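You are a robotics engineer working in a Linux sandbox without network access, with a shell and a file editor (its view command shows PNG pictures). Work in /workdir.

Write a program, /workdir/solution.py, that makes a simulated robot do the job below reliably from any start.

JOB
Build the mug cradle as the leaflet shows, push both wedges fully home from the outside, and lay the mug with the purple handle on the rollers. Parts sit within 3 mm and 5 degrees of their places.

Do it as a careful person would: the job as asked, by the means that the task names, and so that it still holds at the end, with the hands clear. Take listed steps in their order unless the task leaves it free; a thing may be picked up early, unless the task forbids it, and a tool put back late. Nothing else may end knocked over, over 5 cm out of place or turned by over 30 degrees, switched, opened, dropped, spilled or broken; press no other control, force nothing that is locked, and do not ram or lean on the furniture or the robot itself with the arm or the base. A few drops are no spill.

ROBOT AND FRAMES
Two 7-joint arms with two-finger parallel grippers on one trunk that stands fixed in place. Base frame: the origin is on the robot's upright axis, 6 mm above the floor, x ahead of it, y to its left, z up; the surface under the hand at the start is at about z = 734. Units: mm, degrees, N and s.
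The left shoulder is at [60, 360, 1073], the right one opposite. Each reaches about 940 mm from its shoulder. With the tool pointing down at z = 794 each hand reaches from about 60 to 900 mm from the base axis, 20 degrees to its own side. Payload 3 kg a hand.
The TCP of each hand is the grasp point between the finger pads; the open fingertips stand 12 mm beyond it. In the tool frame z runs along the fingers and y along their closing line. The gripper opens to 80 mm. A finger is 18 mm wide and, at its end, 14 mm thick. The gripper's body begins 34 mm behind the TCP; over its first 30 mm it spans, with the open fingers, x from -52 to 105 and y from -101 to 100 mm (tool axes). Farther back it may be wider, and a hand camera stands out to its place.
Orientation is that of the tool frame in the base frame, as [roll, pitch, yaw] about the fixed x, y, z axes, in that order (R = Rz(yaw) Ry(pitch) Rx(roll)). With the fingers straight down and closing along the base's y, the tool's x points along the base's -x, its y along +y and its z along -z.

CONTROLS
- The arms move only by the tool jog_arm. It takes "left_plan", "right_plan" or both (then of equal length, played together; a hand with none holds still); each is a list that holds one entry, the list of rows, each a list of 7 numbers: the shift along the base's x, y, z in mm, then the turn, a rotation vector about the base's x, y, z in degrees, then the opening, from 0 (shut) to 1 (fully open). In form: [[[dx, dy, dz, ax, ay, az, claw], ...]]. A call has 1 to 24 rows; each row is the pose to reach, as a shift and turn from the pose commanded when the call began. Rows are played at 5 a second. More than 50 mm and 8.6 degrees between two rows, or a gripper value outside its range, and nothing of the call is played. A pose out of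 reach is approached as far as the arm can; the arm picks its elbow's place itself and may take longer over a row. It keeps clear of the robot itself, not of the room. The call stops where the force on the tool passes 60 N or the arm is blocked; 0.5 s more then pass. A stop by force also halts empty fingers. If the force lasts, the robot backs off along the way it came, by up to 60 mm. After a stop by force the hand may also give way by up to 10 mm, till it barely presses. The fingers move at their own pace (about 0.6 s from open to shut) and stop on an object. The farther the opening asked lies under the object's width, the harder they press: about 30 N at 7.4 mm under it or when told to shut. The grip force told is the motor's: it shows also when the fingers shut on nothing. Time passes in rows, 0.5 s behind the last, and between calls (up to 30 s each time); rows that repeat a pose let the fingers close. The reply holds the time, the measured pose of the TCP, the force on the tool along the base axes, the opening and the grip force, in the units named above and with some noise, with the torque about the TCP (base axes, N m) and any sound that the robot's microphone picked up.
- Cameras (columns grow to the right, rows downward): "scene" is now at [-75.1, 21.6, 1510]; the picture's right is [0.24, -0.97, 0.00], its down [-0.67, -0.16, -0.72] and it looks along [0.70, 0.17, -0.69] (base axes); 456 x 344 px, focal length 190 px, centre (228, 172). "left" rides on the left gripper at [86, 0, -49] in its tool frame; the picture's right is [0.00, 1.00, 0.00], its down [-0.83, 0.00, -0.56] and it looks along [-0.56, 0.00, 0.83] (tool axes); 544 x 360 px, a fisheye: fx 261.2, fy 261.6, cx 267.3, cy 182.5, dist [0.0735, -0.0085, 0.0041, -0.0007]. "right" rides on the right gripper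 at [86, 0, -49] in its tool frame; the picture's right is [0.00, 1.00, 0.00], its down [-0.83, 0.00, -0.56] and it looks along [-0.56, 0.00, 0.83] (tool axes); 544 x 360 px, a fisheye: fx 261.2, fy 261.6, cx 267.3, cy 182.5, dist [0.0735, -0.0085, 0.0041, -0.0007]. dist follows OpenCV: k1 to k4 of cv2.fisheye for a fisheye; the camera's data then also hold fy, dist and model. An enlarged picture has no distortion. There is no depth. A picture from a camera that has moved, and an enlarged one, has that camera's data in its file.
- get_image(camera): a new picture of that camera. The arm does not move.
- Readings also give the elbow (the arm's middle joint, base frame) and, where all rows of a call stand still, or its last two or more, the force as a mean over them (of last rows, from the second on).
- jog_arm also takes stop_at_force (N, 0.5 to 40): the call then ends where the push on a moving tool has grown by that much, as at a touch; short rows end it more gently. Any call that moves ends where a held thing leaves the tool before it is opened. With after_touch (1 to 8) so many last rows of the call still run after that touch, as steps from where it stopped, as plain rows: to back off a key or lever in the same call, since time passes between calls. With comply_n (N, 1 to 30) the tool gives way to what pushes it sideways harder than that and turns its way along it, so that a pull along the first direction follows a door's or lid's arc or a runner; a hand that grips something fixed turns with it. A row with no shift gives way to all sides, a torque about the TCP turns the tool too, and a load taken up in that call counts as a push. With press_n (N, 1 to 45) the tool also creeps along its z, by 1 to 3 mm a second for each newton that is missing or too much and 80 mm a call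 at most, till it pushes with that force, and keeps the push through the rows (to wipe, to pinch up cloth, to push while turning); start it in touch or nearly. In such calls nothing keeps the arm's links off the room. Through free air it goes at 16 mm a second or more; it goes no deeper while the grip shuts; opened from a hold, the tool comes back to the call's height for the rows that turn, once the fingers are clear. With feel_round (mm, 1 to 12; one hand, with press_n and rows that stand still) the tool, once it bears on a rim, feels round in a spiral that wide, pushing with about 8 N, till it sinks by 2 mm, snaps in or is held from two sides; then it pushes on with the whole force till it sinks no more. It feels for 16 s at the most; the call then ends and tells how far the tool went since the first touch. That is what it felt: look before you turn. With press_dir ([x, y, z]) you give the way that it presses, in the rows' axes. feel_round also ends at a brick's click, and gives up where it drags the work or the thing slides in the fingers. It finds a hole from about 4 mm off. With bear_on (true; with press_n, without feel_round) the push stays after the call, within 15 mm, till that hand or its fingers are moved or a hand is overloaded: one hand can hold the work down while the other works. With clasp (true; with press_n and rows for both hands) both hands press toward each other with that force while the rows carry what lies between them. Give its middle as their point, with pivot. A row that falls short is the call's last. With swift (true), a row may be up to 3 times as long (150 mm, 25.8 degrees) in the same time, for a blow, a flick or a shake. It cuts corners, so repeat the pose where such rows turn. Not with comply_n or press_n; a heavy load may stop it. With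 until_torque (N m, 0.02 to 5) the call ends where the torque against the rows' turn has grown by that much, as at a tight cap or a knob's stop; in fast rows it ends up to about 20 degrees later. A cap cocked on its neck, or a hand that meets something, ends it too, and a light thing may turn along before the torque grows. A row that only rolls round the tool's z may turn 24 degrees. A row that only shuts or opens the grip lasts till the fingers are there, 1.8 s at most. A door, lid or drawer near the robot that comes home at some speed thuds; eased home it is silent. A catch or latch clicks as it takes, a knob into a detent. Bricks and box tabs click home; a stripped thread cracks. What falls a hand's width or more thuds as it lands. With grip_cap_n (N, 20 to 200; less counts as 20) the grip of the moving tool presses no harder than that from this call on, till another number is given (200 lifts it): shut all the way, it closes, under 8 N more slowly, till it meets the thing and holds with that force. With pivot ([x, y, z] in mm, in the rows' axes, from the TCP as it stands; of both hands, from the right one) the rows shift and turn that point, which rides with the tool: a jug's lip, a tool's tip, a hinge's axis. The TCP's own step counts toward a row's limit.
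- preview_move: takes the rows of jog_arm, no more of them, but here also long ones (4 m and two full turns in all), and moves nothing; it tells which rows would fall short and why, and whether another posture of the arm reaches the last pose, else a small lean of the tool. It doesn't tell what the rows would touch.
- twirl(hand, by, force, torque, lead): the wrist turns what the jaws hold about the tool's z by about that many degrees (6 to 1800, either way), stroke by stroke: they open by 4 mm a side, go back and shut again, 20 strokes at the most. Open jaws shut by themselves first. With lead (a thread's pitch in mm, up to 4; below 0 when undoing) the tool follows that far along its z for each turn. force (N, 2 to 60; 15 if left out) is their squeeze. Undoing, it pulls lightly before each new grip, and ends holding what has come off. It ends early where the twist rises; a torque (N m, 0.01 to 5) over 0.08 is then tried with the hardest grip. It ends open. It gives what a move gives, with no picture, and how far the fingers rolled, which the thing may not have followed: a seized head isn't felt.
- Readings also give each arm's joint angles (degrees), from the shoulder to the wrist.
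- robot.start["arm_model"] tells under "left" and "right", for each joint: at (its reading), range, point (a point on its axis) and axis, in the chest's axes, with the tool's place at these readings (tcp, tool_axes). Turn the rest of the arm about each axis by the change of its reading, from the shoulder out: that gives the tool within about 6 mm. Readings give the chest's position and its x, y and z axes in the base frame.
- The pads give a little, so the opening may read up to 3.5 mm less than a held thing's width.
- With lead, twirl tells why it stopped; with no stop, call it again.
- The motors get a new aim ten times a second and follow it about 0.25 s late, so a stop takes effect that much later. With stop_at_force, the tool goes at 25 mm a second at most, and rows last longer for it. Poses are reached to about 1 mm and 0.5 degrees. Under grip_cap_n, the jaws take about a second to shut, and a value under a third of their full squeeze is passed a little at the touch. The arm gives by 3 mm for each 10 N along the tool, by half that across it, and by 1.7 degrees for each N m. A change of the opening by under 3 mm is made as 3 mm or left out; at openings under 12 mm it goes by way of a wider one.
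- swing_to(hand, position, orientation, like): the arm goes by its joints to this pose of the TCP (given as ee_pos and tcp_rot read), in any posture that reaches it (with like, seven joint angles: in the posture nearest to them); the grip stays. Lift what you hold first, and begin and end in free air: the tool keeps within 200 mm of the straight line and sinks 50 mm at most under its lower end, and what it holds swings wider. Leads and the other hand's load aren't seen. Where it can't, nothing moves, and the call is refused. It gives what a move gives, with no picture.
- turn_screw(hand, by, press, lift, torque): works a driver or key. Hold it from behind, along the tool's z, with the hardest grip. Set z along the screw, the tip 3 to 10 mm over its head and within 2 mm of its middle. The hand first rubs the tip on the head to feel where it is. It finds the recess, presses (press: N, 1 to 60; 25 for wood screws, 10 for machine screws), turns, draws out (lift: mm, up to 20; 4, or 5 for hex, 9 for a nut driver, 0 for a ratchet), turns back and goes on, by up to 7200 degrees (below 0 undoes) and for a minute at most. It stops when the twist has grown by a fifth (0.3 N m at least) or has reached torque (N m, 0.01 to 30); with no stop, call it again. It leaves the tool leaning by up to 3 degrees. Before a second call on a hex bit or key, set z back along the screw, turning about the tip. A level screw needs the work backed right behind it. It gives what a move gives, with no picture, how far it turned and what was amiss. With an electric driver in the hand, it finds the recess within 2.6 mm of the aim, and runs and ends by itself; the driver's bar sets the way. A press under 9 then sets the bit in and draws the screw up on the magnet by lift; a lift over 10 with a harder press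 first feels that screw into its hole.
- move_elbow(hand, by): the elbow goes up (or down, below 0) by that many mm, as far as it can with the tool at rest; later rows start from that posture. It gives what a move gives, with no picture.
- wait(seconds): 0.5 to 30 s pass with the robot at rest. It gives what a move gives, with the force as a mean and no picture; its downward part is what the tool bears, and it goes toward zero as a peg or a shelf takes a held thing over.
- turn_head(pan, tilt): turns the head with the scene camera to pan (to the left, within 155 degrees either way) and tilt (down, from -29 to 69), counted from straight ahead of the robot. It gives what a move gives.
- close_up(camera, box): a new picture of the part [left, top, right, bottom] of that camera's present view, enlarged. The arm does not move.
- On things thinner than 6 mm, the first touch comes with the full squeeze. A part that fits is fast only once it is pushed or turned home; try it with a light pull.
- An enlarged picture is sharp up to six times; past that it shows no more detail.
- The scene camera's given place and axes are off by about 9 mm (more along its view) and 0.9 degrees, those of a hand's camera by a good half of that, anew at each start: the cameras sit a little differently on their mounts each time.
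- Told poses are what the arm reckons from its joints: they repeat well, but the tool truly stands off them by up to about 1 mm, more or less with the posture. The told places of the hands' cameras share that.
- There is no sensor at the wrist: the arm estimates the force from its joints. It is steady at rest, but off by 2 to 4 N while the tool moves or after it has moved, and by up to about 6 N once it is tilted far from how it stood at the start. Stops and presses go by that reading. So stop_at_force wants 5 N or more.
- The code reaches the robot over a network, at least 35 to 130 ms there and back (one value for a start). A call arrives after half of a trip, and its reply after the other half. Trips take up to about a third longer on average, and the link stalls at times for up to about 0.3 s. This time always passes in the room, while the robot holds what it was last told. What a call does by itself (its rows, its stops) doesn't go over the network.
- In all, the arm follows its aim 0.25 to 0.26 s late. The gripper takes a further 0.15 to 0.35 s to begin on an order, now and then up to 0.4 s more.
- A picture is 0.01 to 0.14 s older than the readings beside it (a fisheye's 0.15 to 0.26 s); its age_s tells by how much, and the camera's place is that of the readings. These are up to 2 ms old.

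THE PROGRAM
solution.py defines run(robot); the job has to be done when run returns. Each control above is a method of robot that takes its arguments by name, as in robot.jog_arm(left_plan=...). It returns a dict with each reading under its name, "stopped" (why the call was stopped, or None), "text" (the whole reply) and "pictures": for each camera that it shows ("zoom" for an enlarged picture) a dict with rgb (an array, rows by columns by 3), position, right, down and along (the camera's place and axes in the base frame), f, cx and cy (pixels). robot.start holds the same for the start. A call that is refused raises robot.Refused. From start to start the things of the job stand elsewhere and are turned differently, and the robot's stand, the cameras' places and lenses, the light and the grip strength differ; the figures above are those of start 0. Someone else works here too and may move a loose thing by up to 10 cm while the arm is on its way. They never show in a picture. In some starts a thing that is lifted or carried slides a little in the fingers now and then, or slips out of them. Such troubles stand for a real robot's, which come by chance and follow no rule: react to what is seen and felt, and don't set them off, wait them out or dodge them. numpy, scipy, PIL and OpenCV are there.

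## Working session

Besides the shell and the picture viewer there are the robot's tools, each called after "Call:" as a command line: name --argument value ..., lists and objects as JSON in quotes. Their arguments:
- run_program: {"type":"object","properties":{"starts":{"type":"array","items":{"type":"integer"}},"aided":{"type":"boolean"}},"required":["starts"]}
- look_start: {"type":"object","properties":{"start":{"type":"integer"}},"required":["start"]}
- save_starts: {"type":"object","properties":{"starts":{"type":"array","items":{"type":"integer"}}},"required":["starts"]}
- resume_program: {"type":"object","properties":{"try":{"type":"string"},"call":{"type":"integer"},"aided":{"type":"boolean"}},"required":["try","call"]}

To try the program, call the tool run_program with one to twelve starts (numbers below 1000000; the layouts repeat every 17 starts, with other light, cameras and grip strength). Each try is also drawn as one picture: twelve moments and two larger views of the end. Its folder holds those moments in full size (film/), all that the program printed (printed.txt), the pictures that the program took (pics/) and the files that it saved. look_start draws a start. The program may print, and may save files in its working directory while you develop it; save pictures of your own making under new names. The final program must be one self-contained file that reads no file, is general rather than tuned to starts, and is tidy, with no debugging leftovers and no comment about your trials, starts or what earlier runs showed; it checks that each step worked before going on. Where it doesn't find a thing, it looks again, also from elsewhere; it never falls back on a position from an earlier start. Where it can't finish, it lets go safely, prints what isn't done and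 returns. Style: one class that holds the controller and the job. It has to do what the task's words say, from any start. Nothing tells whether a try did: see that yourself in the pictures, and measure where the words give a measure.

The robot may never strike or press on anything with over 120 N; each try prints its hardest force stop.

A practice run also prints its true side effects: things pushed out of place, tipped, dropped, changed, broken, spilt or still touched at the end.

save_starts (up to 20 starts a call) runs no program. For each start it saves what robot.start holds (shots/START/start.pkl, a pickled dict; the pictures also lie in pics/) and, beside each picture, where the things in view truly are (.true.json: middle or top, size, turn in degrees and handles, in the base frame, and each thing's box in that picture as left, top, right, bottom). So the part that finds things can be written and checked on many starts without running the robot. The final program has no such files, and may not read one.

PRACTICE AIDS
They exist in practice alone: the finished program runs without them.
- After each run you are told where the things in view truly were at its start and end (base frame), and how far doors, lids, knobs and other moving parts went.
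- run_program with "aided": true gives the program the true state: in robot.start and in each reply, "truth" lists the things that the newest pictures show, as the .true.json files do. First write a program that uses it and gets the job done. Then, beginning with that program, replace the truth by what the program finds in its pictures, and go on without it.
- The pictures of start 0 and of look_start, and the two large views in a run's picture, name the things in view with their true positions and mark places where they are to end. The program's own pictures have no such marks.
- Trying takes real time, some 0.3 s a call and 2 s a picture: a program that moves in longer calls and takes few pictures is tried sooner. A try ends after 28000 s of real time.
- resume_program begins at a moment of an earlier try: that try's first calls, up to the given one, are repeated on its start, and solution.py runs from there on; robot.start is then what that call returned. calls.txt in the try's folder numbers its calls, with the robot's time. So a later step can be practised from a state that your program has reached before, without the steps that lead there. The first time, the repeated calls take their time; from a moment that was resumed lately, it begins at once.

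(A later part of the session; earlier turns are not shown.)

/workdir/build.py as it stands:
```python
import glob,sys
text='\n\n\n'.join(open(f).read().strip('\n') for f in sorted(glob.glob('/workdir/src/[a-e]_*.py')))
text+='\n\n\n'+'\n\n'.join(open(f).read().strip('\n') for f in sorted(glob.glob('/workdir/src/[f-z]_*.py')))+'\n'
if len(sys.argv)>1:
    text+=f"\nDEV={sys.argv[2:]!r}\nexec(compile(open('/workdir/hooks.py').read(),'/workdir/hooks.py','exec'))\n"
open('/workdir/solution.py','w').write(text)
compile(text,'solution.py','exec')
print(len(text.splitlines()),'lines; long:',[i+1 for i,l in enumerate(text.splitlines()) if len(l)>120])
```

```bash
cd /workdir && python3 lint.py; python3 build.py && wc solution.py && ls && sed -n 1,330p solution.py
```

```text
UNDEF side top
UNDEF a top
unused: ['__init__']
1858 lines; long: []
  1858  12097 100900 solution.py
__pycache__
ba0.py
bench.py
build.py
col.py
dev.py
dims.pkl
dims.py
dims2.py
drops.off
drops.two
ed.py
exp1.py
exp_core.py
held.sh
hooks.py
lg.sh
lib0.py
lint.py
mont.py
off.py
old
ov.sh
pic.py
pics
runs
shots
solution.py
src
start0
t1.py
t10.py
t11.py
t2.py
t3.py
t4.py
t5.py
t6.py
t7.py
t8.py
t9.py
th.py
tr.py
tr2.py
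tr3.py
tr4.py
from contextlib import suppress
from itertools import product, takewhile
from types import SimpleNamespace

import cv2
import numpy as np
from scipy.spatial.transform import Rotation

TABLE_LEVEL = 734.0  # roughly; the true level is measured
WORK_AREA = (440, 1000), (-560, 620)  # limits in x and y of what the arms can work on
HOVER = 55.0  # how far from a part the hand takes its last look at it
SLACK_TO_TAKE, SLACK_TO_LEAVE = 14.0, 8.0  # how much wider than a part the fingers open
TIPPING_GAPS = 2.5, 8.0  # how far the mug is lifted early and late in being tipped over
MUG_RUN = 100.0  # how far a lying mug can roll before its handle stops it
DRAGS = 35.0, 65.0  # how far a part that cannot be gripped is shifted at a time
DETOUR = 4.0  # what the planner charges for laying a part down on its way
SECOND_DETOUR = 10.0  # for a place from which it will have to be laid down once more
DEAD_END = 25.0  # for a place from which no way on is known
REGRIP = 3.0  # and for changing the grip on the handle of the lying mug

# ---------------------------------------------------------------- frames (mm, degrees)

X, Y, Z = np.eye(3)


def shift(x=0.0, y=0.0, z=0.0):
    frame = np.eye(4)
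    frame[:3, 3] = x, y, z
    return frame


def turn(x=0.0, y=0.0, z=0.0):
    """The frame turned by this rotation vector."""
    frame = np.eye(4)
    frame[:3, :3] = cv2.Rodrigues(np.radians([float(x), y, z]))[0]
    return frame


def frame_of(x, y, z, origin=(0, 0, 0)):
    frame = np.eye(4)
    frame[:3] = np.column_stack([x, y, z, origin])
    return frame


def inverse(frame):
    return frame_of(*frame[:3, :3], -frame[:3, 3] @ frame[:3, :3])


def apply(frame, points):
    return np.asarray(points, float) @ frame[:3, :3].T + frame[:3, 3]


def turn_of(frame):
    return Rotation.from_matrix(frame[:3, :3]).as_rotvec(degrees=True)


def offset(a, b):
    """Shift and turn that lead from frame a to frame b, in the axes of a."""
    step = inverse(a) @ b
    return np.r_[step[:3, 3], turn_of(step)]


def is_near(a, b):
    return norm(offset(a, b)[:3]) < 3 and norm(offset(a, b)[3:]) < 1.5


def displaced(frame, step):
    return frame @ shift(*step[:3]) @ turn(*step[3:6])


def norm(v):
    return np.linalg.norm(v, axis=-1)


def unit(v):
    return v / (norm(v)[..., None] + 1e-12)


def heading(v):
    return np.degrees(np.arctan2(v[1], v[0]))


def angle(a, b):
    return np.degrees(np.arccos(np.clip(unit(a) @ unit(b), -1, 1)))


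def grid(*axes):
    return np.stack(np.meshgrid(*axes, indexing="ij"), -1).reshape(-1, len(axes)).astype(float)


def span(half, step):
    """Evenly spaced numbers from -half to half, zero among them."""
    return np.linspace(-half, half, 2 * int(np.ceil(half / step)) + 1)


# ---------------------------------------------------------------- shapes

WOOD, RED, GREEN, PURPLE, BLACK, WHITE = range(6)


def loft(rings, hole=False):
    """Edges (with the normals of their two faces) and triangles of a skin over rings."""
    rings = np.array(rings, float)
    ends = [unit(np.cross(r, np.roll(r, -1, 0)).sum(0)) for r in (rings[0], rings[-1])]
    a, b = rings[:-1], rings[1:]
    a2, b2, rings2 = (np.roll(r, -1, 1) for r in (a, b, rings))
    sides = unit(np.cross(b2 - a, b - a2))
    caps = [np.broadcast_to(n, rings[:1].shape) for n in (-ends[0], ends[1])]
    hubs = [np.broadcast_to(r.mean(0), rings[:1].shape) for r in (rings[0], rings[-1])]
    triangles = np.concatenate([np.stack(t, 2).reshape(-1, 3, 3) for t in (
        (a, a2, b2), (a, b2, b), (hubs[0], rings2[:1], rings[:1]), (hubs[1], rings[-1:], rings2[-1:]))])
    outward = np.sign(np.linalg.det(triangles).sum())
    sides = sides * outward * (-1 if hole else 1)
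    strips = np.concatenate([caps[0] * outward, sides, caps[1] * outward])
    facing = np.concatenate([sides, sides, strips[:1], strips[-1:]]).reshape(-1, 3)
    spanned = np.cross(triangles[:, 1] - triangles[:, 0], triangles[:, 2] - triangles[:, 0])
    edges = np.concatenate([np.stack(e, 2).reshape(-1, 4, 3) for e in (
        (rings, rings2, strips[:-1], strips[1:]), (a, b, sides, np.roll(sides, 1, 1)))])
    count = np.sign((spanned * facing).sum(1)) * outward * (-1 if hole else 1)
    return SimpleNamespace(edges=edges, colours=np.full(len(edges), WOOD), triangles=triangles, facing=facing,
                           count=count)


def painted(shape, colours):
    shape.colours[:] = colours
    return shape


def joined(*shapes):
    return SimpleNamespace(**{key: np.concatenate([vars(s)[key] for s in shapes]) for key in vars(shapes[0])})


def placed(shape, frame):
    edges = np.concatenate([apply(frame, shape.edges[:, :2]), shape.edges[:, 2:] @ frame[:3, :3].T], 1)
    return copy_of(shape, edges=edges, triangles=apply(frame, shape.triangles), facing=shape.facing @ frame[:3, :3].T)


def slab(outline, low, high, hole=False):
    """An outline in x and y, drawn out along z."""
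    return loft([[(x, y, z) for x, y in outline] for z in (low, high)], hole)


def plate(outline, low, high, hole=False):
    """An outline in x and z, drawn out along y."""
    return loft([[(x, y, z) for x, z in outline] for y in (low, high)], hole)


def rectangle(x0, x1, y0, y1):
    return [(x0, y0), (x1, y0), (x1, y1), (x0, y1)]


def circle(corners):
    angles = np.linspace(0, 2 * np.pi, corners, endpoint=False)
    return np.c_[np.cos(angles), np.sin(angles)]


def box(x0, x1, y0, y1, z0, z1):
    return slab(rectangle(x0, x1, y0, y1), z0, z1)


def cloud(shape, spacing):
    """Points all over a shape's skin, about `spacing` apart."""
    points = [np.linspace(a, b, int(norm(b - a) / spacing) + 2) for a, b in shape.edges[:, :2]]
    for corners in shape.triangles:
        steps = np.linspace(0, 1, int(1.5 * norm(corners - np.roll(corners, 1, 0)).max() / spacing) + 2)
        shares = grid(steps, steps)
        points.append(corners[0] + shares[shares.sum(1) <= 1] @ (corners[1:] - corners[0]))
    points = np.concatenate(points)
    return points[np.unique(np.round(points / spacing), axis=0, return_index=True)[1]]


# The kit at its nominal size; the size of the kit at hand is measured as one common scale.
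# Base: origin in the middle of its top, x toward the back.  Cheek: origin in the middle of its tab,
# level with its shoulders, the post toward -x.  Roller: along x.  Hand rest: origin under its middle,
# long side along y.  Wedge: origin under the front of its head, tip toward x.  Mug: handle toward x.
BOARD_THICK, BASE_HALF, BASE_HEIGHT, SLOT_X, SLOT_Y = 12.0, (80.5, 102.5), 19.2, 12.2, 62.6
CHEEK_HALF, TAB_HALF, TAB_DEPTH, POST_X, POST_TOP, LEDGE = 4.35, 43.9, 13.9, -69.35, 107.0, 79.55
NOTCH_X, NOTCH_FLOOR, CHEEK_BACK, EYELET_Z = 27.35, 13.0, 28.8, 93.6
ROLLER_RADIUS, ROLLER_HALF, AXLE_RADIUS, AXLE_HALF = 11.7, 55.2, 3.9, 74.0
REST_THICK, REST_HALF, REST_HINGE, TONGUE, WEDGE_HEAD = 8.7, 109.25, 90.0, 8.05, 13.5
MUG_RADIUS, MUG_HEIGHT = 40.1, 94.2
HANDLE_PATH = [(44, 17.4), (50, 16.1), (56, 15.5), (61.4, 16.5), (66.5, 19.3), (72, 24.8), (76, 32), (77.5, 40),
               (77.2, 48), (75.3, 57.5), (71.9, 66.2), (68.9, 71.2), (65.1, 75.2), (59, 78.9), (52, 80.1), (45, 78.8)]


def base_shape():
    slots = [slab(rectangle(SLOT_X - 44.45, SLOT_X + 44.45, y - 4.75, y + 4.75), -BASE_HEIGHT, 0, hole=True)
             for y in (SLOT_Y, -SLOT_Y)]
    deep, wide = BASE_HALF
    return joined(box(-deep, deep, -wide, wide, -BASE_HEIGHT, 0), *slots)


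def cheek_shape():
    def mirrored(middle, half):
        return [(middle + x, z) for x, z in half] + [(middle - x, z) for x, z in half[::-1]]
    notch = [(6.75, CHEEK_BACK), (4.55, 23.6), (4.55, NOTCH_FLOOR)]
    post = [(14.6, LEDGE), (10.7, LEDGE), (10.7, 104.2), (8.25, POST_TOP)]
    tab = [(-TAB_HALF, 0), (-TAB_HALF, 2 - TAB_DEPTH), (1.5 - TAB_HALF, -TAB_DEPTH)]
    profile = [(POST_X - 14.6, 0), *mirrored(0, tab), (54.5, 0), (54.5, CHEEK_BACK), *mirrored(NOTCH_X, notch),
               *mirrored(-NOTCH_X, notch), (POST_X + 18.5, CHEEK_BACK), (POST_X + 14.6, CHEEK_BACK + 4),
               *mirrored(POST_X, post)]
    eyelet = rectangle(POST_X - 4.8, POST_X + 4.8, EYELET_Z - 4.9, EYELET_Z + 4.9)
    return joined(plate(profile, -CHEEK_HALF, CHEEK_HALF), plate(eyelet, -CHEEK_HALF, CHEEK_HALF, hole=True))


def rod_shape(radius, half):
    return painted(loft([np.c_[np.full(32, x), circle(32) * radius] for x in (-half, half)]), BLACK)


def rest_shape():
    holes = [slab(rectangle(-11.4, 11.4, y - 5.15, y + 5.15), 0, REST_THICK, hole=True) for y in (SLOT_Y, -SLOT_Y)]
    return joined(box(-20.5, 20.5, -REST_HALF, REST_HALF, 0, REST_THICK), *holes,
                  painted(box(-18.2, 18.2, -38.8, 38.8, REST_THICK, 13.9), GREEN))


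def wedge_shape():
    return painted(plate([(-13.5, 0), (22.6, 0), (23.4, 1.5), (23.4, 6.35), (20.5, TONGUE), (0, TONGUE), (0, 20.2),
                          (-13.5, 20.2)], -TONGUE / 2, TONGUE / 2), RED)


def mug_shape():
    r, h = MUG_RADIUS, MUG_HEIGHT
    profile = [(r - 5.5, 0), (r - 1.7, 1.7), (r, 5.5), (r, h - 2.2), (r - 0.65, h - 0.65), (r - 2, h),
               (r - 3.1, h - 0.65), (r - 3.75, h - 2.2), (r - 3.75, 14), (r - 5.5, 9.5), (r - 10, 8)]
    body = loft([np.c_[circle(36) * radius, np.full(36, z)] for radius, z in profile])
    path, section = np.array(HANDLE_PATH), circle(12) * [4.2, 6.5]
    handle = loft([np.c_[x + section[:, 0] * dz, section[:, 1], z - section[:, 0] * dx]
                   for (x, z), (dx, dz) in zip(path, unit(np.gradient(path, axis=0)))])
    on_lip = body.edges[:, :2, 2].min(1) > h - 3
    return joined(painted(body, np.where(on_lip, PURPLE, WHITE)), painted(handle, PURPLE))


def finger_shape(side):
    """A finger in the tool's axes, from its gripping face."""
    return loft([[(x, side * y, z) for x, y in rectangle(-half, half, 0, thick)]
                 for z, half, thick in ((12, 8.75, 14), (-6, 8.75, 15), (-20, 10.5, 24), (-34, 10.5, 26))])


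def hand_shape():
    """The gripper's body, its camera, the box opposite and the flange."""
    return joined(box(-20, 20, -101, 101, -105, -34), box(75, 107, -13, 13, -77, -45),
                  box(20, 90, -8, 8, -110, -77), box(-52, -20, -16, 16, -82, -45), slab(circle(12) * 46, -260, -100))


def pad_shape(side):
    """The outline of a finger's pad as its hand's camera sees it, from the pad's gripping face."""
    lines = np.array([[(8.75, 9.9, -5), (8.75, 9.98, 7.5)], [(8.75, 1.5, 9.5), (8.75, 9, 9.5)],
                      [(-8.75, 1.5, -5.93), (-8.75, 8, -6.09)], [(-7, 8.95, -6), (6, 8.85, -6)],
                      [(-8.75, 0.56, -5.5), (-8.75, 0.45, 0)]]) * [1, side, 1]
    pad = box(-7, 7, 2 * side, 7 * side, -4, 6)
    pad.edges, pad.colours = np.array([[*line, X, -X] for line in lines]), np.full(len(lines), BLACK)
    return pad


def make_thing(name, shape, scale=1.0, solid=None, **traits):
    """A thing with what it takes to search for it; its pose is None as long as it is not found.
    `shape` is what the cameras look for, `solid` what the hands keep clear of."""
    corners = shape.edges[:, 0]
    middle = (corners.min(0) + corners.max(0)) / 2
    radius = norm(corners - middle).max()
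    return copy_of(SimpleNamespace(
        name=name, shape=shape, solid=solid or shape, cloud=cloud(solid or shape, radius / 9), scale=scale,
        middle=middle, radius=radius, pose=None, anchor=None, holder=None, seat=None, leeway=np.full(6, 10.0),
        stances=[turn()], yaws=np.arange(0, 360, 6), spins=[0], colour=WOOD, colour_height=15, spread=45,
        grain=3.0, least_score=0.6, heavy=False, regrips=[[False]], last_seen=None, drawn_to=[], missed=[]), **traits)


def copy_of(thing, **changes):
    return SimpleNamespace(**{**vars(thing), **changes})


def world_cloud(thing, pose):
    return apply(pose, thing.cloud * thing.scale)


def centre(thing, pose):
    return apply(pose, thing.middle * thing.scale)


def resting(thing, stance):
    """The pose in which the thing, turned into a stance, rests with its middle over the origin."""
    x, y, _ = centre(thing, stance)
    return shift(-x, -y, -apply(stance, thing.solid.edges[:, 0] * thing.scale)[:, 2].min()) @ stance


# ---------------------------------------------------------------- pictures

def make_view(picture, camera):
    """A picture with its camera: `told` is the place given, `camera.error` corrects it."""
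    axes = np.column_stack([picture[key] for key in ("right", "down", "along")])
    told = frame_of(*Rotation.from_matrix(axes).as_matrix().T, picture["position"])
    rgb = cv2.GaussianBlur(np.asarray(picture["rgb"], np.float32), (0, 0), 0.8)
    contrast = rgb @ np.float32([[0.3, 0.8, 0.4], [0.5, -0.8, 0.4], [0.2, 0, -0.8]])
    return SimpleNamespace(
        camera=camera, told=told, rgb=rgb, contrast=contrast, size=np.array(rgb.shape[1::-1]),
        focal=np.array([picture["f"], picture.get("fy", picture["f"])]),
        centre=np.array([picture["cx"], picture["cy"]]) - 0.5, bend=picture.get("dist"),
        error=np.zeros(6), tools={}, screens=[], explained=np.zeros((0, 2)), charts={})


def eye(view):
    return displaced(view.told, view.camera.error + view.error)


def project(view, points):
    local = apply(inverse(eye(view)), points)
    if view.bend is None:
        return local[..., :2] / np.maximum(local[..., 2:], 1.0) * view.focal + view.centre
    theta = np.arctan2(norm(local[..., :2]), local[..., 2])
    radius = theta * np.polyval([*view.bend[::-1], 1.0], theta ** 2)
    return unit(local[..., :2]) * radius[..., None] * view.focal + view.centre


def within(view, pixels, border=3):
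    return ((pixels > border) & (pixels < view.size - 1 - border)).all(-1)


def read_at(image, pixels):
    """The image at pixels of the shape (rows, columns, 2)."""
    parts = [cv2.remap(image, np.float32(pixels[i:i + 30000]), None, cv2.INTER_LINEAR,
                       borderMode=cv2.BORDER_REPLICATE) for i in range(0, len(pixels), 30000)]
    return np.concatenate(parts)


def place_in(view, thing):
    """Where a thing was when the picture was taken; a held thing's pose counts from its tool."""
    return view.tools[thing.holder] @ thing.pose if thing.holder else thing.pose


def screens_for(view, thing, others):
```

```bash
cd /workdir && sed -n 330,760p solution.py
```

```text
def screens_for(view, thing, others):
    return [(o.shape, place_in(view, o), o.scale) for o in others if o is not thing] + view.screens


def hidden(origin, points, screens):
    """Which points lie behind any of the screens (shape, pose, scale), seen from origin."""
    behind = np.zeros(len(points), bool)
    for shape, pose, scale in screens:
        start = apply(inverse(pose), origin) / scale
        lines = apply(inverse(pose), points) / scale - start
        corners = shape.triangles - start
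        with np.errstate(divide="ignore", invalid="ignore"):
            spans = np.array([corners.min((0, 1)), corners.max((0, 1))])[:, None] / lines
        near = np.flatnonzero(~behind & (spans.min(0).max(1) < np.minimum(spans.max(0).min(1), 1)))
        front = (corners[:, 0] * shape.facing).sum(1) < 0
        corners, count = corners[front], shape.count[front]
        solid = np.abs(np.linalg.det(corners)) > 1e-3
        if len(near) and solid.any():
            parts = np.float32(np.linalg.inv(corners[solid]).transpose(0, 2, 1)) @ np.float32(lines[near].T)
            hit = (parts.min(1) >= 0) & (parts.sum(1) > 1 + 0.8 / norm(lines[near]))
            behind[near] = count[solid] @ hit > 0
    return behind


def outline(view, shape, pose, scale, screens, spacing=6.0):
    """Points on the visible edges of a shape (in its own frame), with their normals in the picture,
    whether each lies on the shape's rim (its normal then points off the shape) and its colour."""
    origin = eye(view)[:3, 3]
    start, end, first, second = shape.edges.transpose(1, 0, 2)
    toward = unit(apply(inverse(pose), origin) / scale - (start + end) / 2)
    faces = np.array([(toward * first).sum(1), (toward * second).sum(1)])
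    rim = (faces[0] > 0) != (faces[1] > 0)
    keep = np.flatnonzero(rim | ((faces.min(0) > 0.08) & ((first * second).sum(1) < 0.6)))
    ends = project(view, apply(pose, shape.edges[keep, :2] * scale))
    lengths = np.minimum(norm(ends[:, 1] - ends[:, 0]), 1200.0) + 1e-9
    marks = np.arange(spacing / 2, lengths.sum(), spacing)
    which = np.searchsorted(np.cumsum(lengths), marks)
    share = ((np.cumsum(lengths)[which] - marks) / lengths[which])[:, None]
    which = keep[which]
    points = start[which] * share + end[which] * (1 - share)
    world = apply(pose, points * scale)
    seen = within(view, project(view, world)) & ((world - origin) @ eye(view)[:3, 2] > 20)
    seen[seen] = ~hidden(origin, world[seen], [(shape, pose, scale), *screens])
    which, points, world = which[seen], points[seen], world[seen]
    pixels = project(view, world)
    along = unit(project(view, world + unit(end - start)[which] @ pose[:3, :3].T * 0.2) - pixels)
    off = project(view, world + (first + second)[which] @ pose[:3, :3].T * 0.2) - pixels
    normals = along[:, ::-1] * [1, -1]
    normals *= np.where((normals * off).sum(1) < 0, -1, 1)[:, None]
    return points, normals, rim[which], shape.colours[which]


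def edges_near(view, pixels, normals, reach):
    """The strongest edges along each normal: how far off they lie, and their strengths."""
    steps = np.arange(-reach - 2, reach + 3)
    lines = pixels[:, None] + normals[:, None] * steps[:, None]
    beside = (normals[:, ::-1] * [1, -1])[:, None]
    profile = sum(read_at(view.contrast, lines + beside * k) for k in (-2, 0, 2)) / 3
    slope = norm(profile[:, 2:] - profile[:, :-2]) / 2
    before, middle, after = slope[:, :-2], slope[:, 1:-1], slope[:, 2:]
    strength = np.where((middle > before) & (middle >= after) & (middle > 2.0), middle, 0)
    where = steps[2:-2] + 0.5 * (after - before) / np.maximum(2 * middle - before - after, 1e-6)
    best = np.argsort(-strength, axis=1)[:, :4]
    return np.take_along_axis(where, best, 1), np.take_along_axis(strength, best, 1)


def match_edges(view, thing, others, reach):
    """Pairs a thing's outline with the edges of a picture up to `reach` mm from it."""
    pose = place_in(view, thing)
    points, normals, rim, _ = outline(view, thing.shape, pose, thing.scale, screens_for(view, thing, others))
    if len(points) < 5:
        return None
    world = apply(pose, points * thing.scale)
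    pixels = project(view, world)
    grain = np.median(apply(inverse(eye(view)), world)[:, 2]) / view.focal[0]
    where, strength = edges_near(view, pixels, normals, int(np.clip(reach / grain, 3, 60)))
    return SimpleNamespace(view=view, thing=thing, points=points, normals=normals, rim=rim, pixels=pixels,
                           where=where, strength=strength, grain=grain, width=max(reach / grain / 2, 1.2))


def misfit(match):
    """For each outline point: pixels to its likeliest edge, the trust in that, and the point itself."""
    world = apply(place_in(match.view, match.thing), match.points * match.thing.scale)
    gaps = match.where - ((project(match.view, world) - match.pixels) * match.normals).sum(1)[:, None]
    trust = match.strength / (match.strength + 8.0) / (1 + (gaps / match.width) ** 2) ** 2
    pick = np.arange(len(gaps)), trust.argmax(1)
    return gaps[pick], trust[pick], world


def fit(views, things, others=(), reaches=(5, 3, 1.5, 0.8, 0.5), calibrate=False, rescale=False):
    """Moves the things until their outlines lie on the edges in the views.

    Each thing is held to its anchor, or else to its pose, by its `leeway` (mm and degrees). The cameras'
    mounting errors and the lying things' scale can be fitted along. Sets each thing's `support`,
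    the share of its rim that lies on an edge, and `evidence`, the number of such points.
    """
    cameras = list({id(v.camera): v.camera for v in views}.values()) if calibrate else []
    blocks = {id(item): slice(6 * i, 6 * i + 6) for i, item in enumerate([*things, *views, *cameras])}
    firmness = np.concatenate([*(t.leeway for t in things), *(v.camera.shake for v in views),
                               *(c.leeway for c in cameras), [0.05 if rescale else 1e-7]]) ** -2.0
    anchors, size = [t.pose if t.anchor is None else t.anchor for t in things], len(firmness)
    everything = list({id(t): t for t in [*things, *others]}.values())
    for view in views:
        view.error = np.zeros(6)
    for reach in reaches:
        matches = [m for v in views for t in things if (m := match_edges(v, t, everything, reach))]
        for _ in range(4):
            drift = np.concatenate([*(offset(a, t.pose) for a, t in zip(anchors, things)),
                                    *(item.error for item in [*views, *cameras]), [0]])
            matrix, pull = np.diag(firmness), -firmness * drift
            for m in matches:
                gaps, trust, world = misfit(m)
                pixels = project(m.view, world)
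                slope = np.column_stack([((project(m.view, world + 0.01 * axis) - pixels) * m.normals).sum(1)
                                         for axis in (X, Y, Z)]) * 100
                rows = np.zeros((len(gaps), size))
                for item, frame, sign in ((m.thing, place_in(m.view, m.thing), 1), (m.view, eye(m.view), -1),
                                          (m.view.camera, eye(m.view), -1)):
                    if id(item) in blocks:
                        twist = np.radians(np.cross(world - frame[:3, 3], slope))
                        rows[:, blocks[id(item)]] = sign * np.c_[slope @ frame[:3, :3], twist @ frame[:3, :3]]
                if not m.thing.holder:
                    rows[:, -1] = ((world - m.thing.pose[:3, 3]) * slope).sum(1)
                weighted = rows.T * trust / (1.0 + 0.25 * m.width ** 2)
                matrix += weighted @ rows
                pull += weighted @ gaps
            step = np.linalg.solve(matrix, pull)
            for thing in things:
                thing.pose = displaced(thing.pose, step[blocks[id(thing)]])
                thing.scale *= 1 if thing.holder else 1 + step[-1]
            for item in [*views, *cameras]:
                item.error = item.error + step[blocks[id(item)]]
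    for thing in things:
        hits = [np.zeros(0, bool)]
        for m in matches:
            if m.thing is thing:
                gaps, trust, _ = misfit(m)
                hits.append(((np.abs(gaps) < max(1.3, 0.45 / m.grain)) & (trust > 0.02))[m.rim])
        thing.evidence = int(np.concatenate(hits).sum())
        thing.support = thing.evidence / max(len(np.concatenate(hits)), 1)


def on_edges(view, thing, shifts):
    """How much of a thing's outline lies on edges of the picture after each shift, whatever their colours."""
    pose = place_in(view, thing)
    points, normals, _, _ = outline(view, thing.shape, pose, thing.scale, [])
    pixels = project(view, apply(pose, points * thing.scale) + shifts[:, None])
    blurred = cv2.GaussianBlur(view.contrast, (0, 0), 2)
    slope = norm(read_at(blurred, pixels + 3 * normals) - read_at(blurred, pixels - 3 * normals))
    return (slope / (slope + 10)).mean(1)


def ramp(values, zero, one):
    return np.clip((values - zero) / (one - zero), 0, 1)


def likeness(rgb):
    """How much each pixel looks like WOOD (or glare on it), RED, GREEN, PURPLE, BLACK and WHITE."""
    red, blue = (np.log((rgb[..., channel] + 4) / (rgb[..., 1] + 4)) for channel in (0, 2))
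    light = rgb.max(-1) / np.float32(np.percentile(rgb[::3, ::3].max(-1), 85) + 1)
    grey = ramp(np.hypot(red, blue), 0.55, 0.35)
    is_red = ramp(red - 0.7 * np.abs(blue), 0.25, 0.42)
    is_wood = ramp(0.6 * red - blue, 0.1, 0.3) * ramp(red, -0.2, -0.08) * (1 - is_red)
    glare = ramp(rgb[..., 0], 238, 250) * cv2.dilate(is_wood, np.ones((5, 5)))
    return [np.maximum(is_wood, glare), is_red,
            ramp(red + blue, -0.3, -0.45) * ramp(red, -0.1, -0.2), ramp(blue, 0.25, 0.5) * ramp(red, -0.05, 0.12),
            ramp(light, 0.56, 0.3) * grey, ramp(light, 0.35, 0.55) * grey]


def rim_charts(view, shrink, colours):
    """By colour and by direction of the normal: how much each pixel looks like the rim of a thing.
    Wood is often seen against other wood, so only its edge tells it from what lies behind."""
    rgb, contrast = (cv2.resize(image, None, fx=shrink, fy=shrink, interpolation=cv2.INTER_AREA)
                     for image in (view.rgb, view.contrast))
    looks = likeness(rgb)
    across, down = (cv2.Sobel(contrast, -1, dx, 1 - dx, scale=1 / 8) for dx in (1, 0))
    pixels = np.indices(rgb.shape[1::-1], np.float32).T.copy()
    charts = np.full((len(colours), 16, rgb.shape[0] + 2, rgb.shape[1] + 2), 0.25, np.float32)
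    for k, (x, y) in enumerate(np.float32(circle(16))):
        slope = norm(across * x + down * y)
        edge = cv2.GaussianBlur(np.maximum(slope - norm(down * x - across * y), 0) / (slope + 3), (3, 3), 0)
        for chart, colour in zip(charts, colours):
            inner, outer = (read_at(looks[colour], pixels + np.array([x, y]) * step) for step in (-1.3, 1.3))
            stands_out = edge if colour == WOOD else 1 - outer
            chart[k, 1:-1, 1:-1] = inner * (0.1 + 0.55 * edge + 0.35 * stands_out)
    columns, rows = np.int32((view.explained[:, None] + 0.5) * shrink + 1 + circle(4) * 0.7).reshape(-1, 2).T
    charts[:, :, rows, columns] = np.minimum(charts[:, :, rows, columns], 0.3)
    return charts


def explain(view, things):
    """Marks the outlines of known things, so that a search does not take them for something else."""
    for thing in things:
        pose = place_in(view, thing)
        points = outline(view, thing.shape, pose, thing.scale, screens_for(view, thing, things), 3.0)[0]
        view.explained = np.concatenate([view.explained, project(view, apply(pose, points * thing.scale))])


def agreement(view, thing, poses, shifts, grain, screens=()):
    """How well (0 to 1) the picture, seen at `grain` mm, shows the thing in each pose after each shift."""
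    middle = centre(thing, poses[0])
    pixel = norm(middle - eye(view)[:3, 3]) / view.focal[0]
    shrink = min(1.0, 1.25 ** round(np.log(pixel / grain) / np.log(1.25)))
    palette = tuple(np.unique(thing.shape.colours))
    if (shrink, palette) not in view.charts:
        view.charts[shrink, palette] = rim_charts(view, shrink, palette)
    charts = view.charts[shrink, palette]
    probes = np.array([0 * X, X, Y, Z]) * 20
    blend = np.float32([1 - shifts.sum(1) / 20, *shifts.T / 20])
    places = np.float32((project(view, middle + shifts).T[:, None] + 0.5) * shrink + 1).copy()
    height, width = charts.shape[2:]
    last = np.float32([width - 1, height - 1])[:, None, None]
    scores = np.full((len(poses), len(shifts)), 0.25, np.float32)
    for score, pose in zip(scores, poses):
        points, normals, rim, colours = outline(view, thing.shape, pose, thing.scale, screens, thing.radius / 8 / pixel)
        if rim.sum() >= 8:
            world = apply(pose, points[rim] * thing.scale)
            around = (project(view, world + probes[:, None]) - project(view, middle + probes)[:, None]) * shrink
            column, row = np.int32(np.clip(np.float32(around.T) @ blend + places, 0, last))
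            direction = np.int32(np.round(heading(normals[rim].T) / 22.5)) % 16
            chart = np.searchsorted(palette, colours[rim]) * 16 + direction
            score[:] = charts.take((np.int32(chart[:, None]) * height + row) * width + column).mean(0)
    return scores


def patches(views, thing, ground, others, count):
    """Places where the views show a patch of the thing's colour and about its size, apart from the others."""
    xs, ys = (np.arange(*limits, 4.0) for limits in WORK_AREA)
    points = grid(xs, ys, [thing.colour_height])
    points[:, 2] += height_at(ground.fine, points)
    amount, weight = np.zeros(len(points)), np.full(len(points), 0.3)
    for view in views:
        pixels = project(view, points)
        seen = within(view, pixels) & ~hidden(eye(view)[:3, 3], points, view.screens)
        looks = likeness(view.rgb)[thing.colour]
        for other in others:
            if thing.colour in other.shape.colours:
                rim = cv2.convexHull(np.int32(project(view, world_cloud(other, place_in(view, other)))))
                cv2.polylines(cv2.fillConvexPoly(looks, rim, 0), [rim], True, 0, 4)
        amount += read_at(looks, pixels[:, None])[:, 0] * seen
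        weight += seen
    chart = (amount / weight).reshape(len(xs), len(ys))
    near, far = (cv2.GaussianBlur(chart, (0, 0), thing.radius * share / 4).ravel() for share in (0.25, 0.8))
    bare = points[:, 2] < points[:, 2].min() + 1
    off_board = cv2.distanceTransform(np.uint8(bare).reshape(chart.shape), cv2.DIST_L2, 3).ravel() * 4
    amount, found = (near - 0.7 * far) / (1 + (off_board / 80) ** 2), []
    least = max(0.25 * amount.max(), 0.01)
    while len(found) < count and amount.max() > least:
        found.append(points[amount.argmax()])
        amount[norm(points[:, :2] - found[-1][:2]) < thing.spread + 12] = 0
    return found


def guesses(views, thing, spot, levels, count):
    """Copies of the thing in its likeliest poses round a spot, resting on any of the levels."""
    reach = span(thing.spread, thing.grain)
    poses = [shift(*spot[:2], levels[0]) @ turn(z=yaw) @ rest
             for rest in (resting(thing, stance) for stance in thing.stances) for yaw in thing.yaws]
    return likeliest(views, thing, poses, grid(reach, reach, np.subtract(levels, levels[0])), count)


def likeliest(views, thing, poses, shifts, count):
    scores = sum(agreement(view, thing, poses, shifts, thing.grain) for view in views) / len(views)
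    return [copy_of(thing, pose=shift(*shifts[scores[i].argmax()]) @ poses[i], score=scores[i].max())
            for i in np.argsort(-scores.max(1))[:count]]


def tilted_guess(views, guess):
    """The likeliest of the tilts and depths that would make a guess look much the same in the first view."""
    middle, aside = centre(guess, guess.pose), span(guess.grain, guess.grain)
    poses = [shift(*middle) @ turn(*tilt) @ shift(*-middle) @ guess.pose
             for tilt in grid(span(30, 10), span(30, 10), span(5, 5))]
    depths = np.outer(np.arange(-4, 13) * guess.grain, unit(eye(views[0])[:3, 3] - middle))
    return likeliest(views, guess, poses, (depths[:, None] + grid(aside, aside, [0])).reshape(-1, 3), 1)[0]


def share_in_sight(views, thing, others):
    counts = [[len(outline(view, thing.shape, thing.pose, thing.scale, screens, 12.0)[0])
               for screens in (screens_for(view, thing, others), [])] for view in views]
    shown, whole = np.sum(counts, 0)
    return shown / max(whole, 1)


def belies(view, thing):
    """Whether the view shows the green of a thing that is taken to lie with its green side down."""
    if thing.colour != GREEN or thing.pose[2, 2] > -0.5:
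        return False
    middle = project(view, apply(thing.pose, grid(span(10, 5), span(30, 5), [0])))
    return read_at(likeness(view.rgb)[GREEN], middle[None]).mean() > 0.25


def search(views, thing, spot, ground, others):
    """A copy of the thing in the pose round a spot that the views bear out best. The first is from above."""
    def best_of(options):
        for guess in options:
            fit(views, [guess], others, (2 * thing.grain, 3, 1.5, 0.8, 0.5))
            judge(views, guess, others)
            guess.score *= min(1, 2 * share_in_sight(views, guess, others))
            if any(norm(centre(guess, guess.pose) - twin) < 8 for twin in twins) or belies(views[0], guess):
                guess.score = guess.support = 0
        return max(options, key=lambda guess: guess.score)

    twins = [centre(other, other.pose) for other in others if other.name == thing.name and not other.holder]
    for view in views:
        explain(view, [other for other in others if thing.colour in other.shape.colours])
    around = height_at(ground.fine, spot + grid(*[span(thing.radius + thing.spread / 2, 3)] * 2, [0]))
    levels = [level + lift for level, count in zip(*np.unique(np.round(around), return_counts=True))
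              if count > len(around) / 12 for lift in (0, 5)]
    ranked = guesses(views, thing, spot, levels, 40)
    best = best_of(ranked[:8])
    if best.support < 0.85 or best.score < thing.least_score:
        best = best_of([best, *(tilted_guess(views, g) for g in guesses(views[:1], thing, spot, levels[::2], 6))])
    if best.support < 0.75 or best.score < thing.least_score:
        best = best_of([best, *ranked[8:], *guesses(views, thing, centre(best, best.pose), levels, 8)])
    spins = [best.pose @ turn(z=spin) for spin in thing.spins]
    return best_of([best, *likeliest(views, thing, spins, np.zeros((1, 3)), 2)])


def judge(views, thing, others):
    """Sets the thing's `score`: how well its edges and its colour bear out its pose."""
    looks = [agreement(view, thing, [place_in(view, thing)], np.zeros((1, 3)), thing.grain / 2,
                       screens_for(view, thing, others)).item() for view in views]
    thing.score = (thing.support + np.mean(looks)) / 2


# ---------------------------------------------------------------- the arms

SIDE = {"left": 1, "right": -1}
OTHER = {"left": "right", "right": "left"}
DOWN = frame_of(-X, Y, -Z)
HAND, FINGERS = hand_shape(), {side: finger_shape(side) for side in (1, -1)}
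HAND_CLOUD, FINGER_CLOUD = cloud(HAND, 14), cloud(FINGERS[1], 5)
WRIST_CLOUD = np.concatenate([np.c_[circle(24) * np.sin(a), np.full(24, -np.cos(a))] * 85 for a in (0.2, 0.6, 1, 1.4)])
HAND_BALLS = [(0, 70, -70, 52), (0, -70, -70, 52), (0, 0, -70, 60), (0, 35, -10, 32), (0, -35, -10, 32),
              (88, 0, -68, 36), (0, 0, -140, 60), (0, 0, -215, 65), (0, 0, -270, 55)]  # x, y, z, radius
PARK_POSTURE = [-17, -27, 0, 150, 0, 57, -50]
CHART_CORNER, CHART_CELL = np.array([240.0, -750.0]), 1.5


def tool_pose(point, yaw=0.0, tilt=0.0, roll=0.0):
    """The tool pointing down, its camera toward -x; `tilt` swings the fingertips toward x."""
    return shift(*point) @ turn(z=yaw) @ turn(y=-tilt) @ turn(x=roll) @ DOWN


def shoulder(hand):
    return np.array([60.0, 360.0 * SIDE[hand], 1073.0])


def wrapped(hand, twist):
    """A twist against the line from the shoulder, counted the way round that the last joint can turn."""
    return SIDE[hand] * ((SIDE[hand] * twist + 225) % 360 - 225)


def wrist(hand, poses):
    """For tool poses: where the wrist is when it trails toward the shoulder, and the last joint's twist."""
    flange = poses[..., :3, 3] - 207 * poses[..., :3, 2]
    aside = unit(np.einsum("...ij,...i->...j", poses[..., :3, :2], shoulder(hand) - flange))
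    twist = wrapped(hand, np.degrees(np.arctan2(aside[..., 1], aside[..., 0])))
    return flange + 88 * np.einsum("...ij,...j->...i", poses[..., :3, :2], aside), twist


def hand_screens(pose, opening):
    return [(HAND, pose, 1.0)] + [(FINGERS[side], pose @ shift(y=side * opening / 2), 1.0) for side in FINGERS]


def strain(hand, poses):
    """How awkward tool poses are for an arm; infinite where it cannot take them."""
    place, twist = wrist(hand, poses)
    arm, twist = place - shoulder(hand), SIDE[hand] * twist
    lean = np.degrees(np.arccos(np.clip(-poses[..., 2, 2], -1, 1)))
    forearm = 12 + 2.75 * np.sqrt(np.maximum(719 - norm(arm), 0))
    bend = np.degrees(np.arccos((unit(arm) * poses[..., :3, 2]).sum(-1).clip(-1, 1))) - forearm
    able = (norm(arm) < 716) & (lean < 62) & (bend > -15) & (twist > 0.6 * lean - 190) & (twist < 105 - 0.2 * lean)
    stretch = np.interp(norm(arm), [690, 709, 716], [0, 1, 5])
    return np.where(able, (lean / 45) ** 2 + ((twist + 40) / 130) ** 2 + stretch, np.inf)


def route(hand, begin, end, pace):
    """Poses up to `pace` mm apart that lead straight to `end`, turning the way round that the wrist can."""
    def terms(pose):
        swing = unit(np.cross(-Z, pose[:3, 2])) * angle(-Z, pose[:3, 2])
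        bearing = heading(pose[:3, 3] - shoulder(hand))
        return np.r_[pose[:3, 3], swing, bearing + wrapped(hand, heading(-(turn(*-swing) @ pose)[:3, 0]) - bearing)]
    way = terms(end) - terms(begin)
    count = int(max(norm(way[:3]) / pace, (norm(way[3:6]) + abs(way[6])) / 8)) + 1
    return [shift(*t[:3]) @ turn(*t[3:6]) @ turn(z=t[6]) @ DOWN
            for t in np.linspace(terms(begin), terms(end), count + 1)[1:]]


def arm_balls(hand, poses, load):
    """Middles and radii of balls that stand for a hand, its forearm and its load in all these poses."""
    tools = np.array(poses)
    joint = wrist(hand, tools)[0]
    back = unit(shoulder(hand) + 250 * Z - joint)
    held = world_cloud(load, load.pose)[::len(load.cloud) // 40 + 1] if load else []
    balls = HAND_BALLS + [(*point, 15) for point in held]
    middles = [tools[:, :3] @ [*ball[:3], 1] for ball in balls] + [joint + back * d for d in (0, 110, 220)]
    return np.concatenate(middles), np.repeat([ball[3] for ball in balls] + [105, 105, 85], len(tools))


def ground_of(things, table):
    """Height charts of the things on the table: `fine` with 2 mm of room round them, `wide` with 10 mm."""
    chart = np.full((640, 1000), table, np.float32)
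    faces = [face for t in things
             for face in apply(t.pose, t.solid.triangles[t.solid.facing @ t.pose[2, :3] > 0.1] * t.scale)]
    for face in sorted(faces, key=lambda corners: corners[:, 2].max()):
        corners = np.int32((face[:, 1::-1] - CHART_CORNER[::-1]) / CHART_CELL * 16)
        cv2.fillConvexPoly(chart, corners, max(table, float(face[:, 2].max())), shift=4)
    return SimpleNamespace(fine=cv2.dilate(chart, cv2.getStructuringElement(cv2.MORPH_CROSS, (3, 3))),
                           wide=cv2.dilate(chart, cv2.getStructuringElement(cv2.MORPH_ELLIPSE, (13, 13))))


def height_at(chart, points):
    cells = np.int32((points[:, :2] - CHART_CORNER) / CHART_CELL + 0.5)
    return chart.take(np.ravel_multi_index(cells.T, chart.shape, mode="clip"))


def above(chart, points):
    return (points[:, 2] - height_at(chart, points)).min()


def finger_cloud(pose, opening):
    finger = FINGER_CLOUD + [0, opening / 2, 0]
    return apply(pose, np.concatenate([finger, finger * [1, -1, 1]]))


def headroom(ground, hand, pose, opening):
    """How far a hand may sink from a pose before it comes too near to anything."""
    return min(above(ground.fine, finger_cloud(pose, opening)) - 0.4,
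               above(ground.wide, np.concatenate([apply(pose, HAND_CLOUD), WRIST_CLOUD + wrist(hand, pose)[0]])) - 3.5)
```

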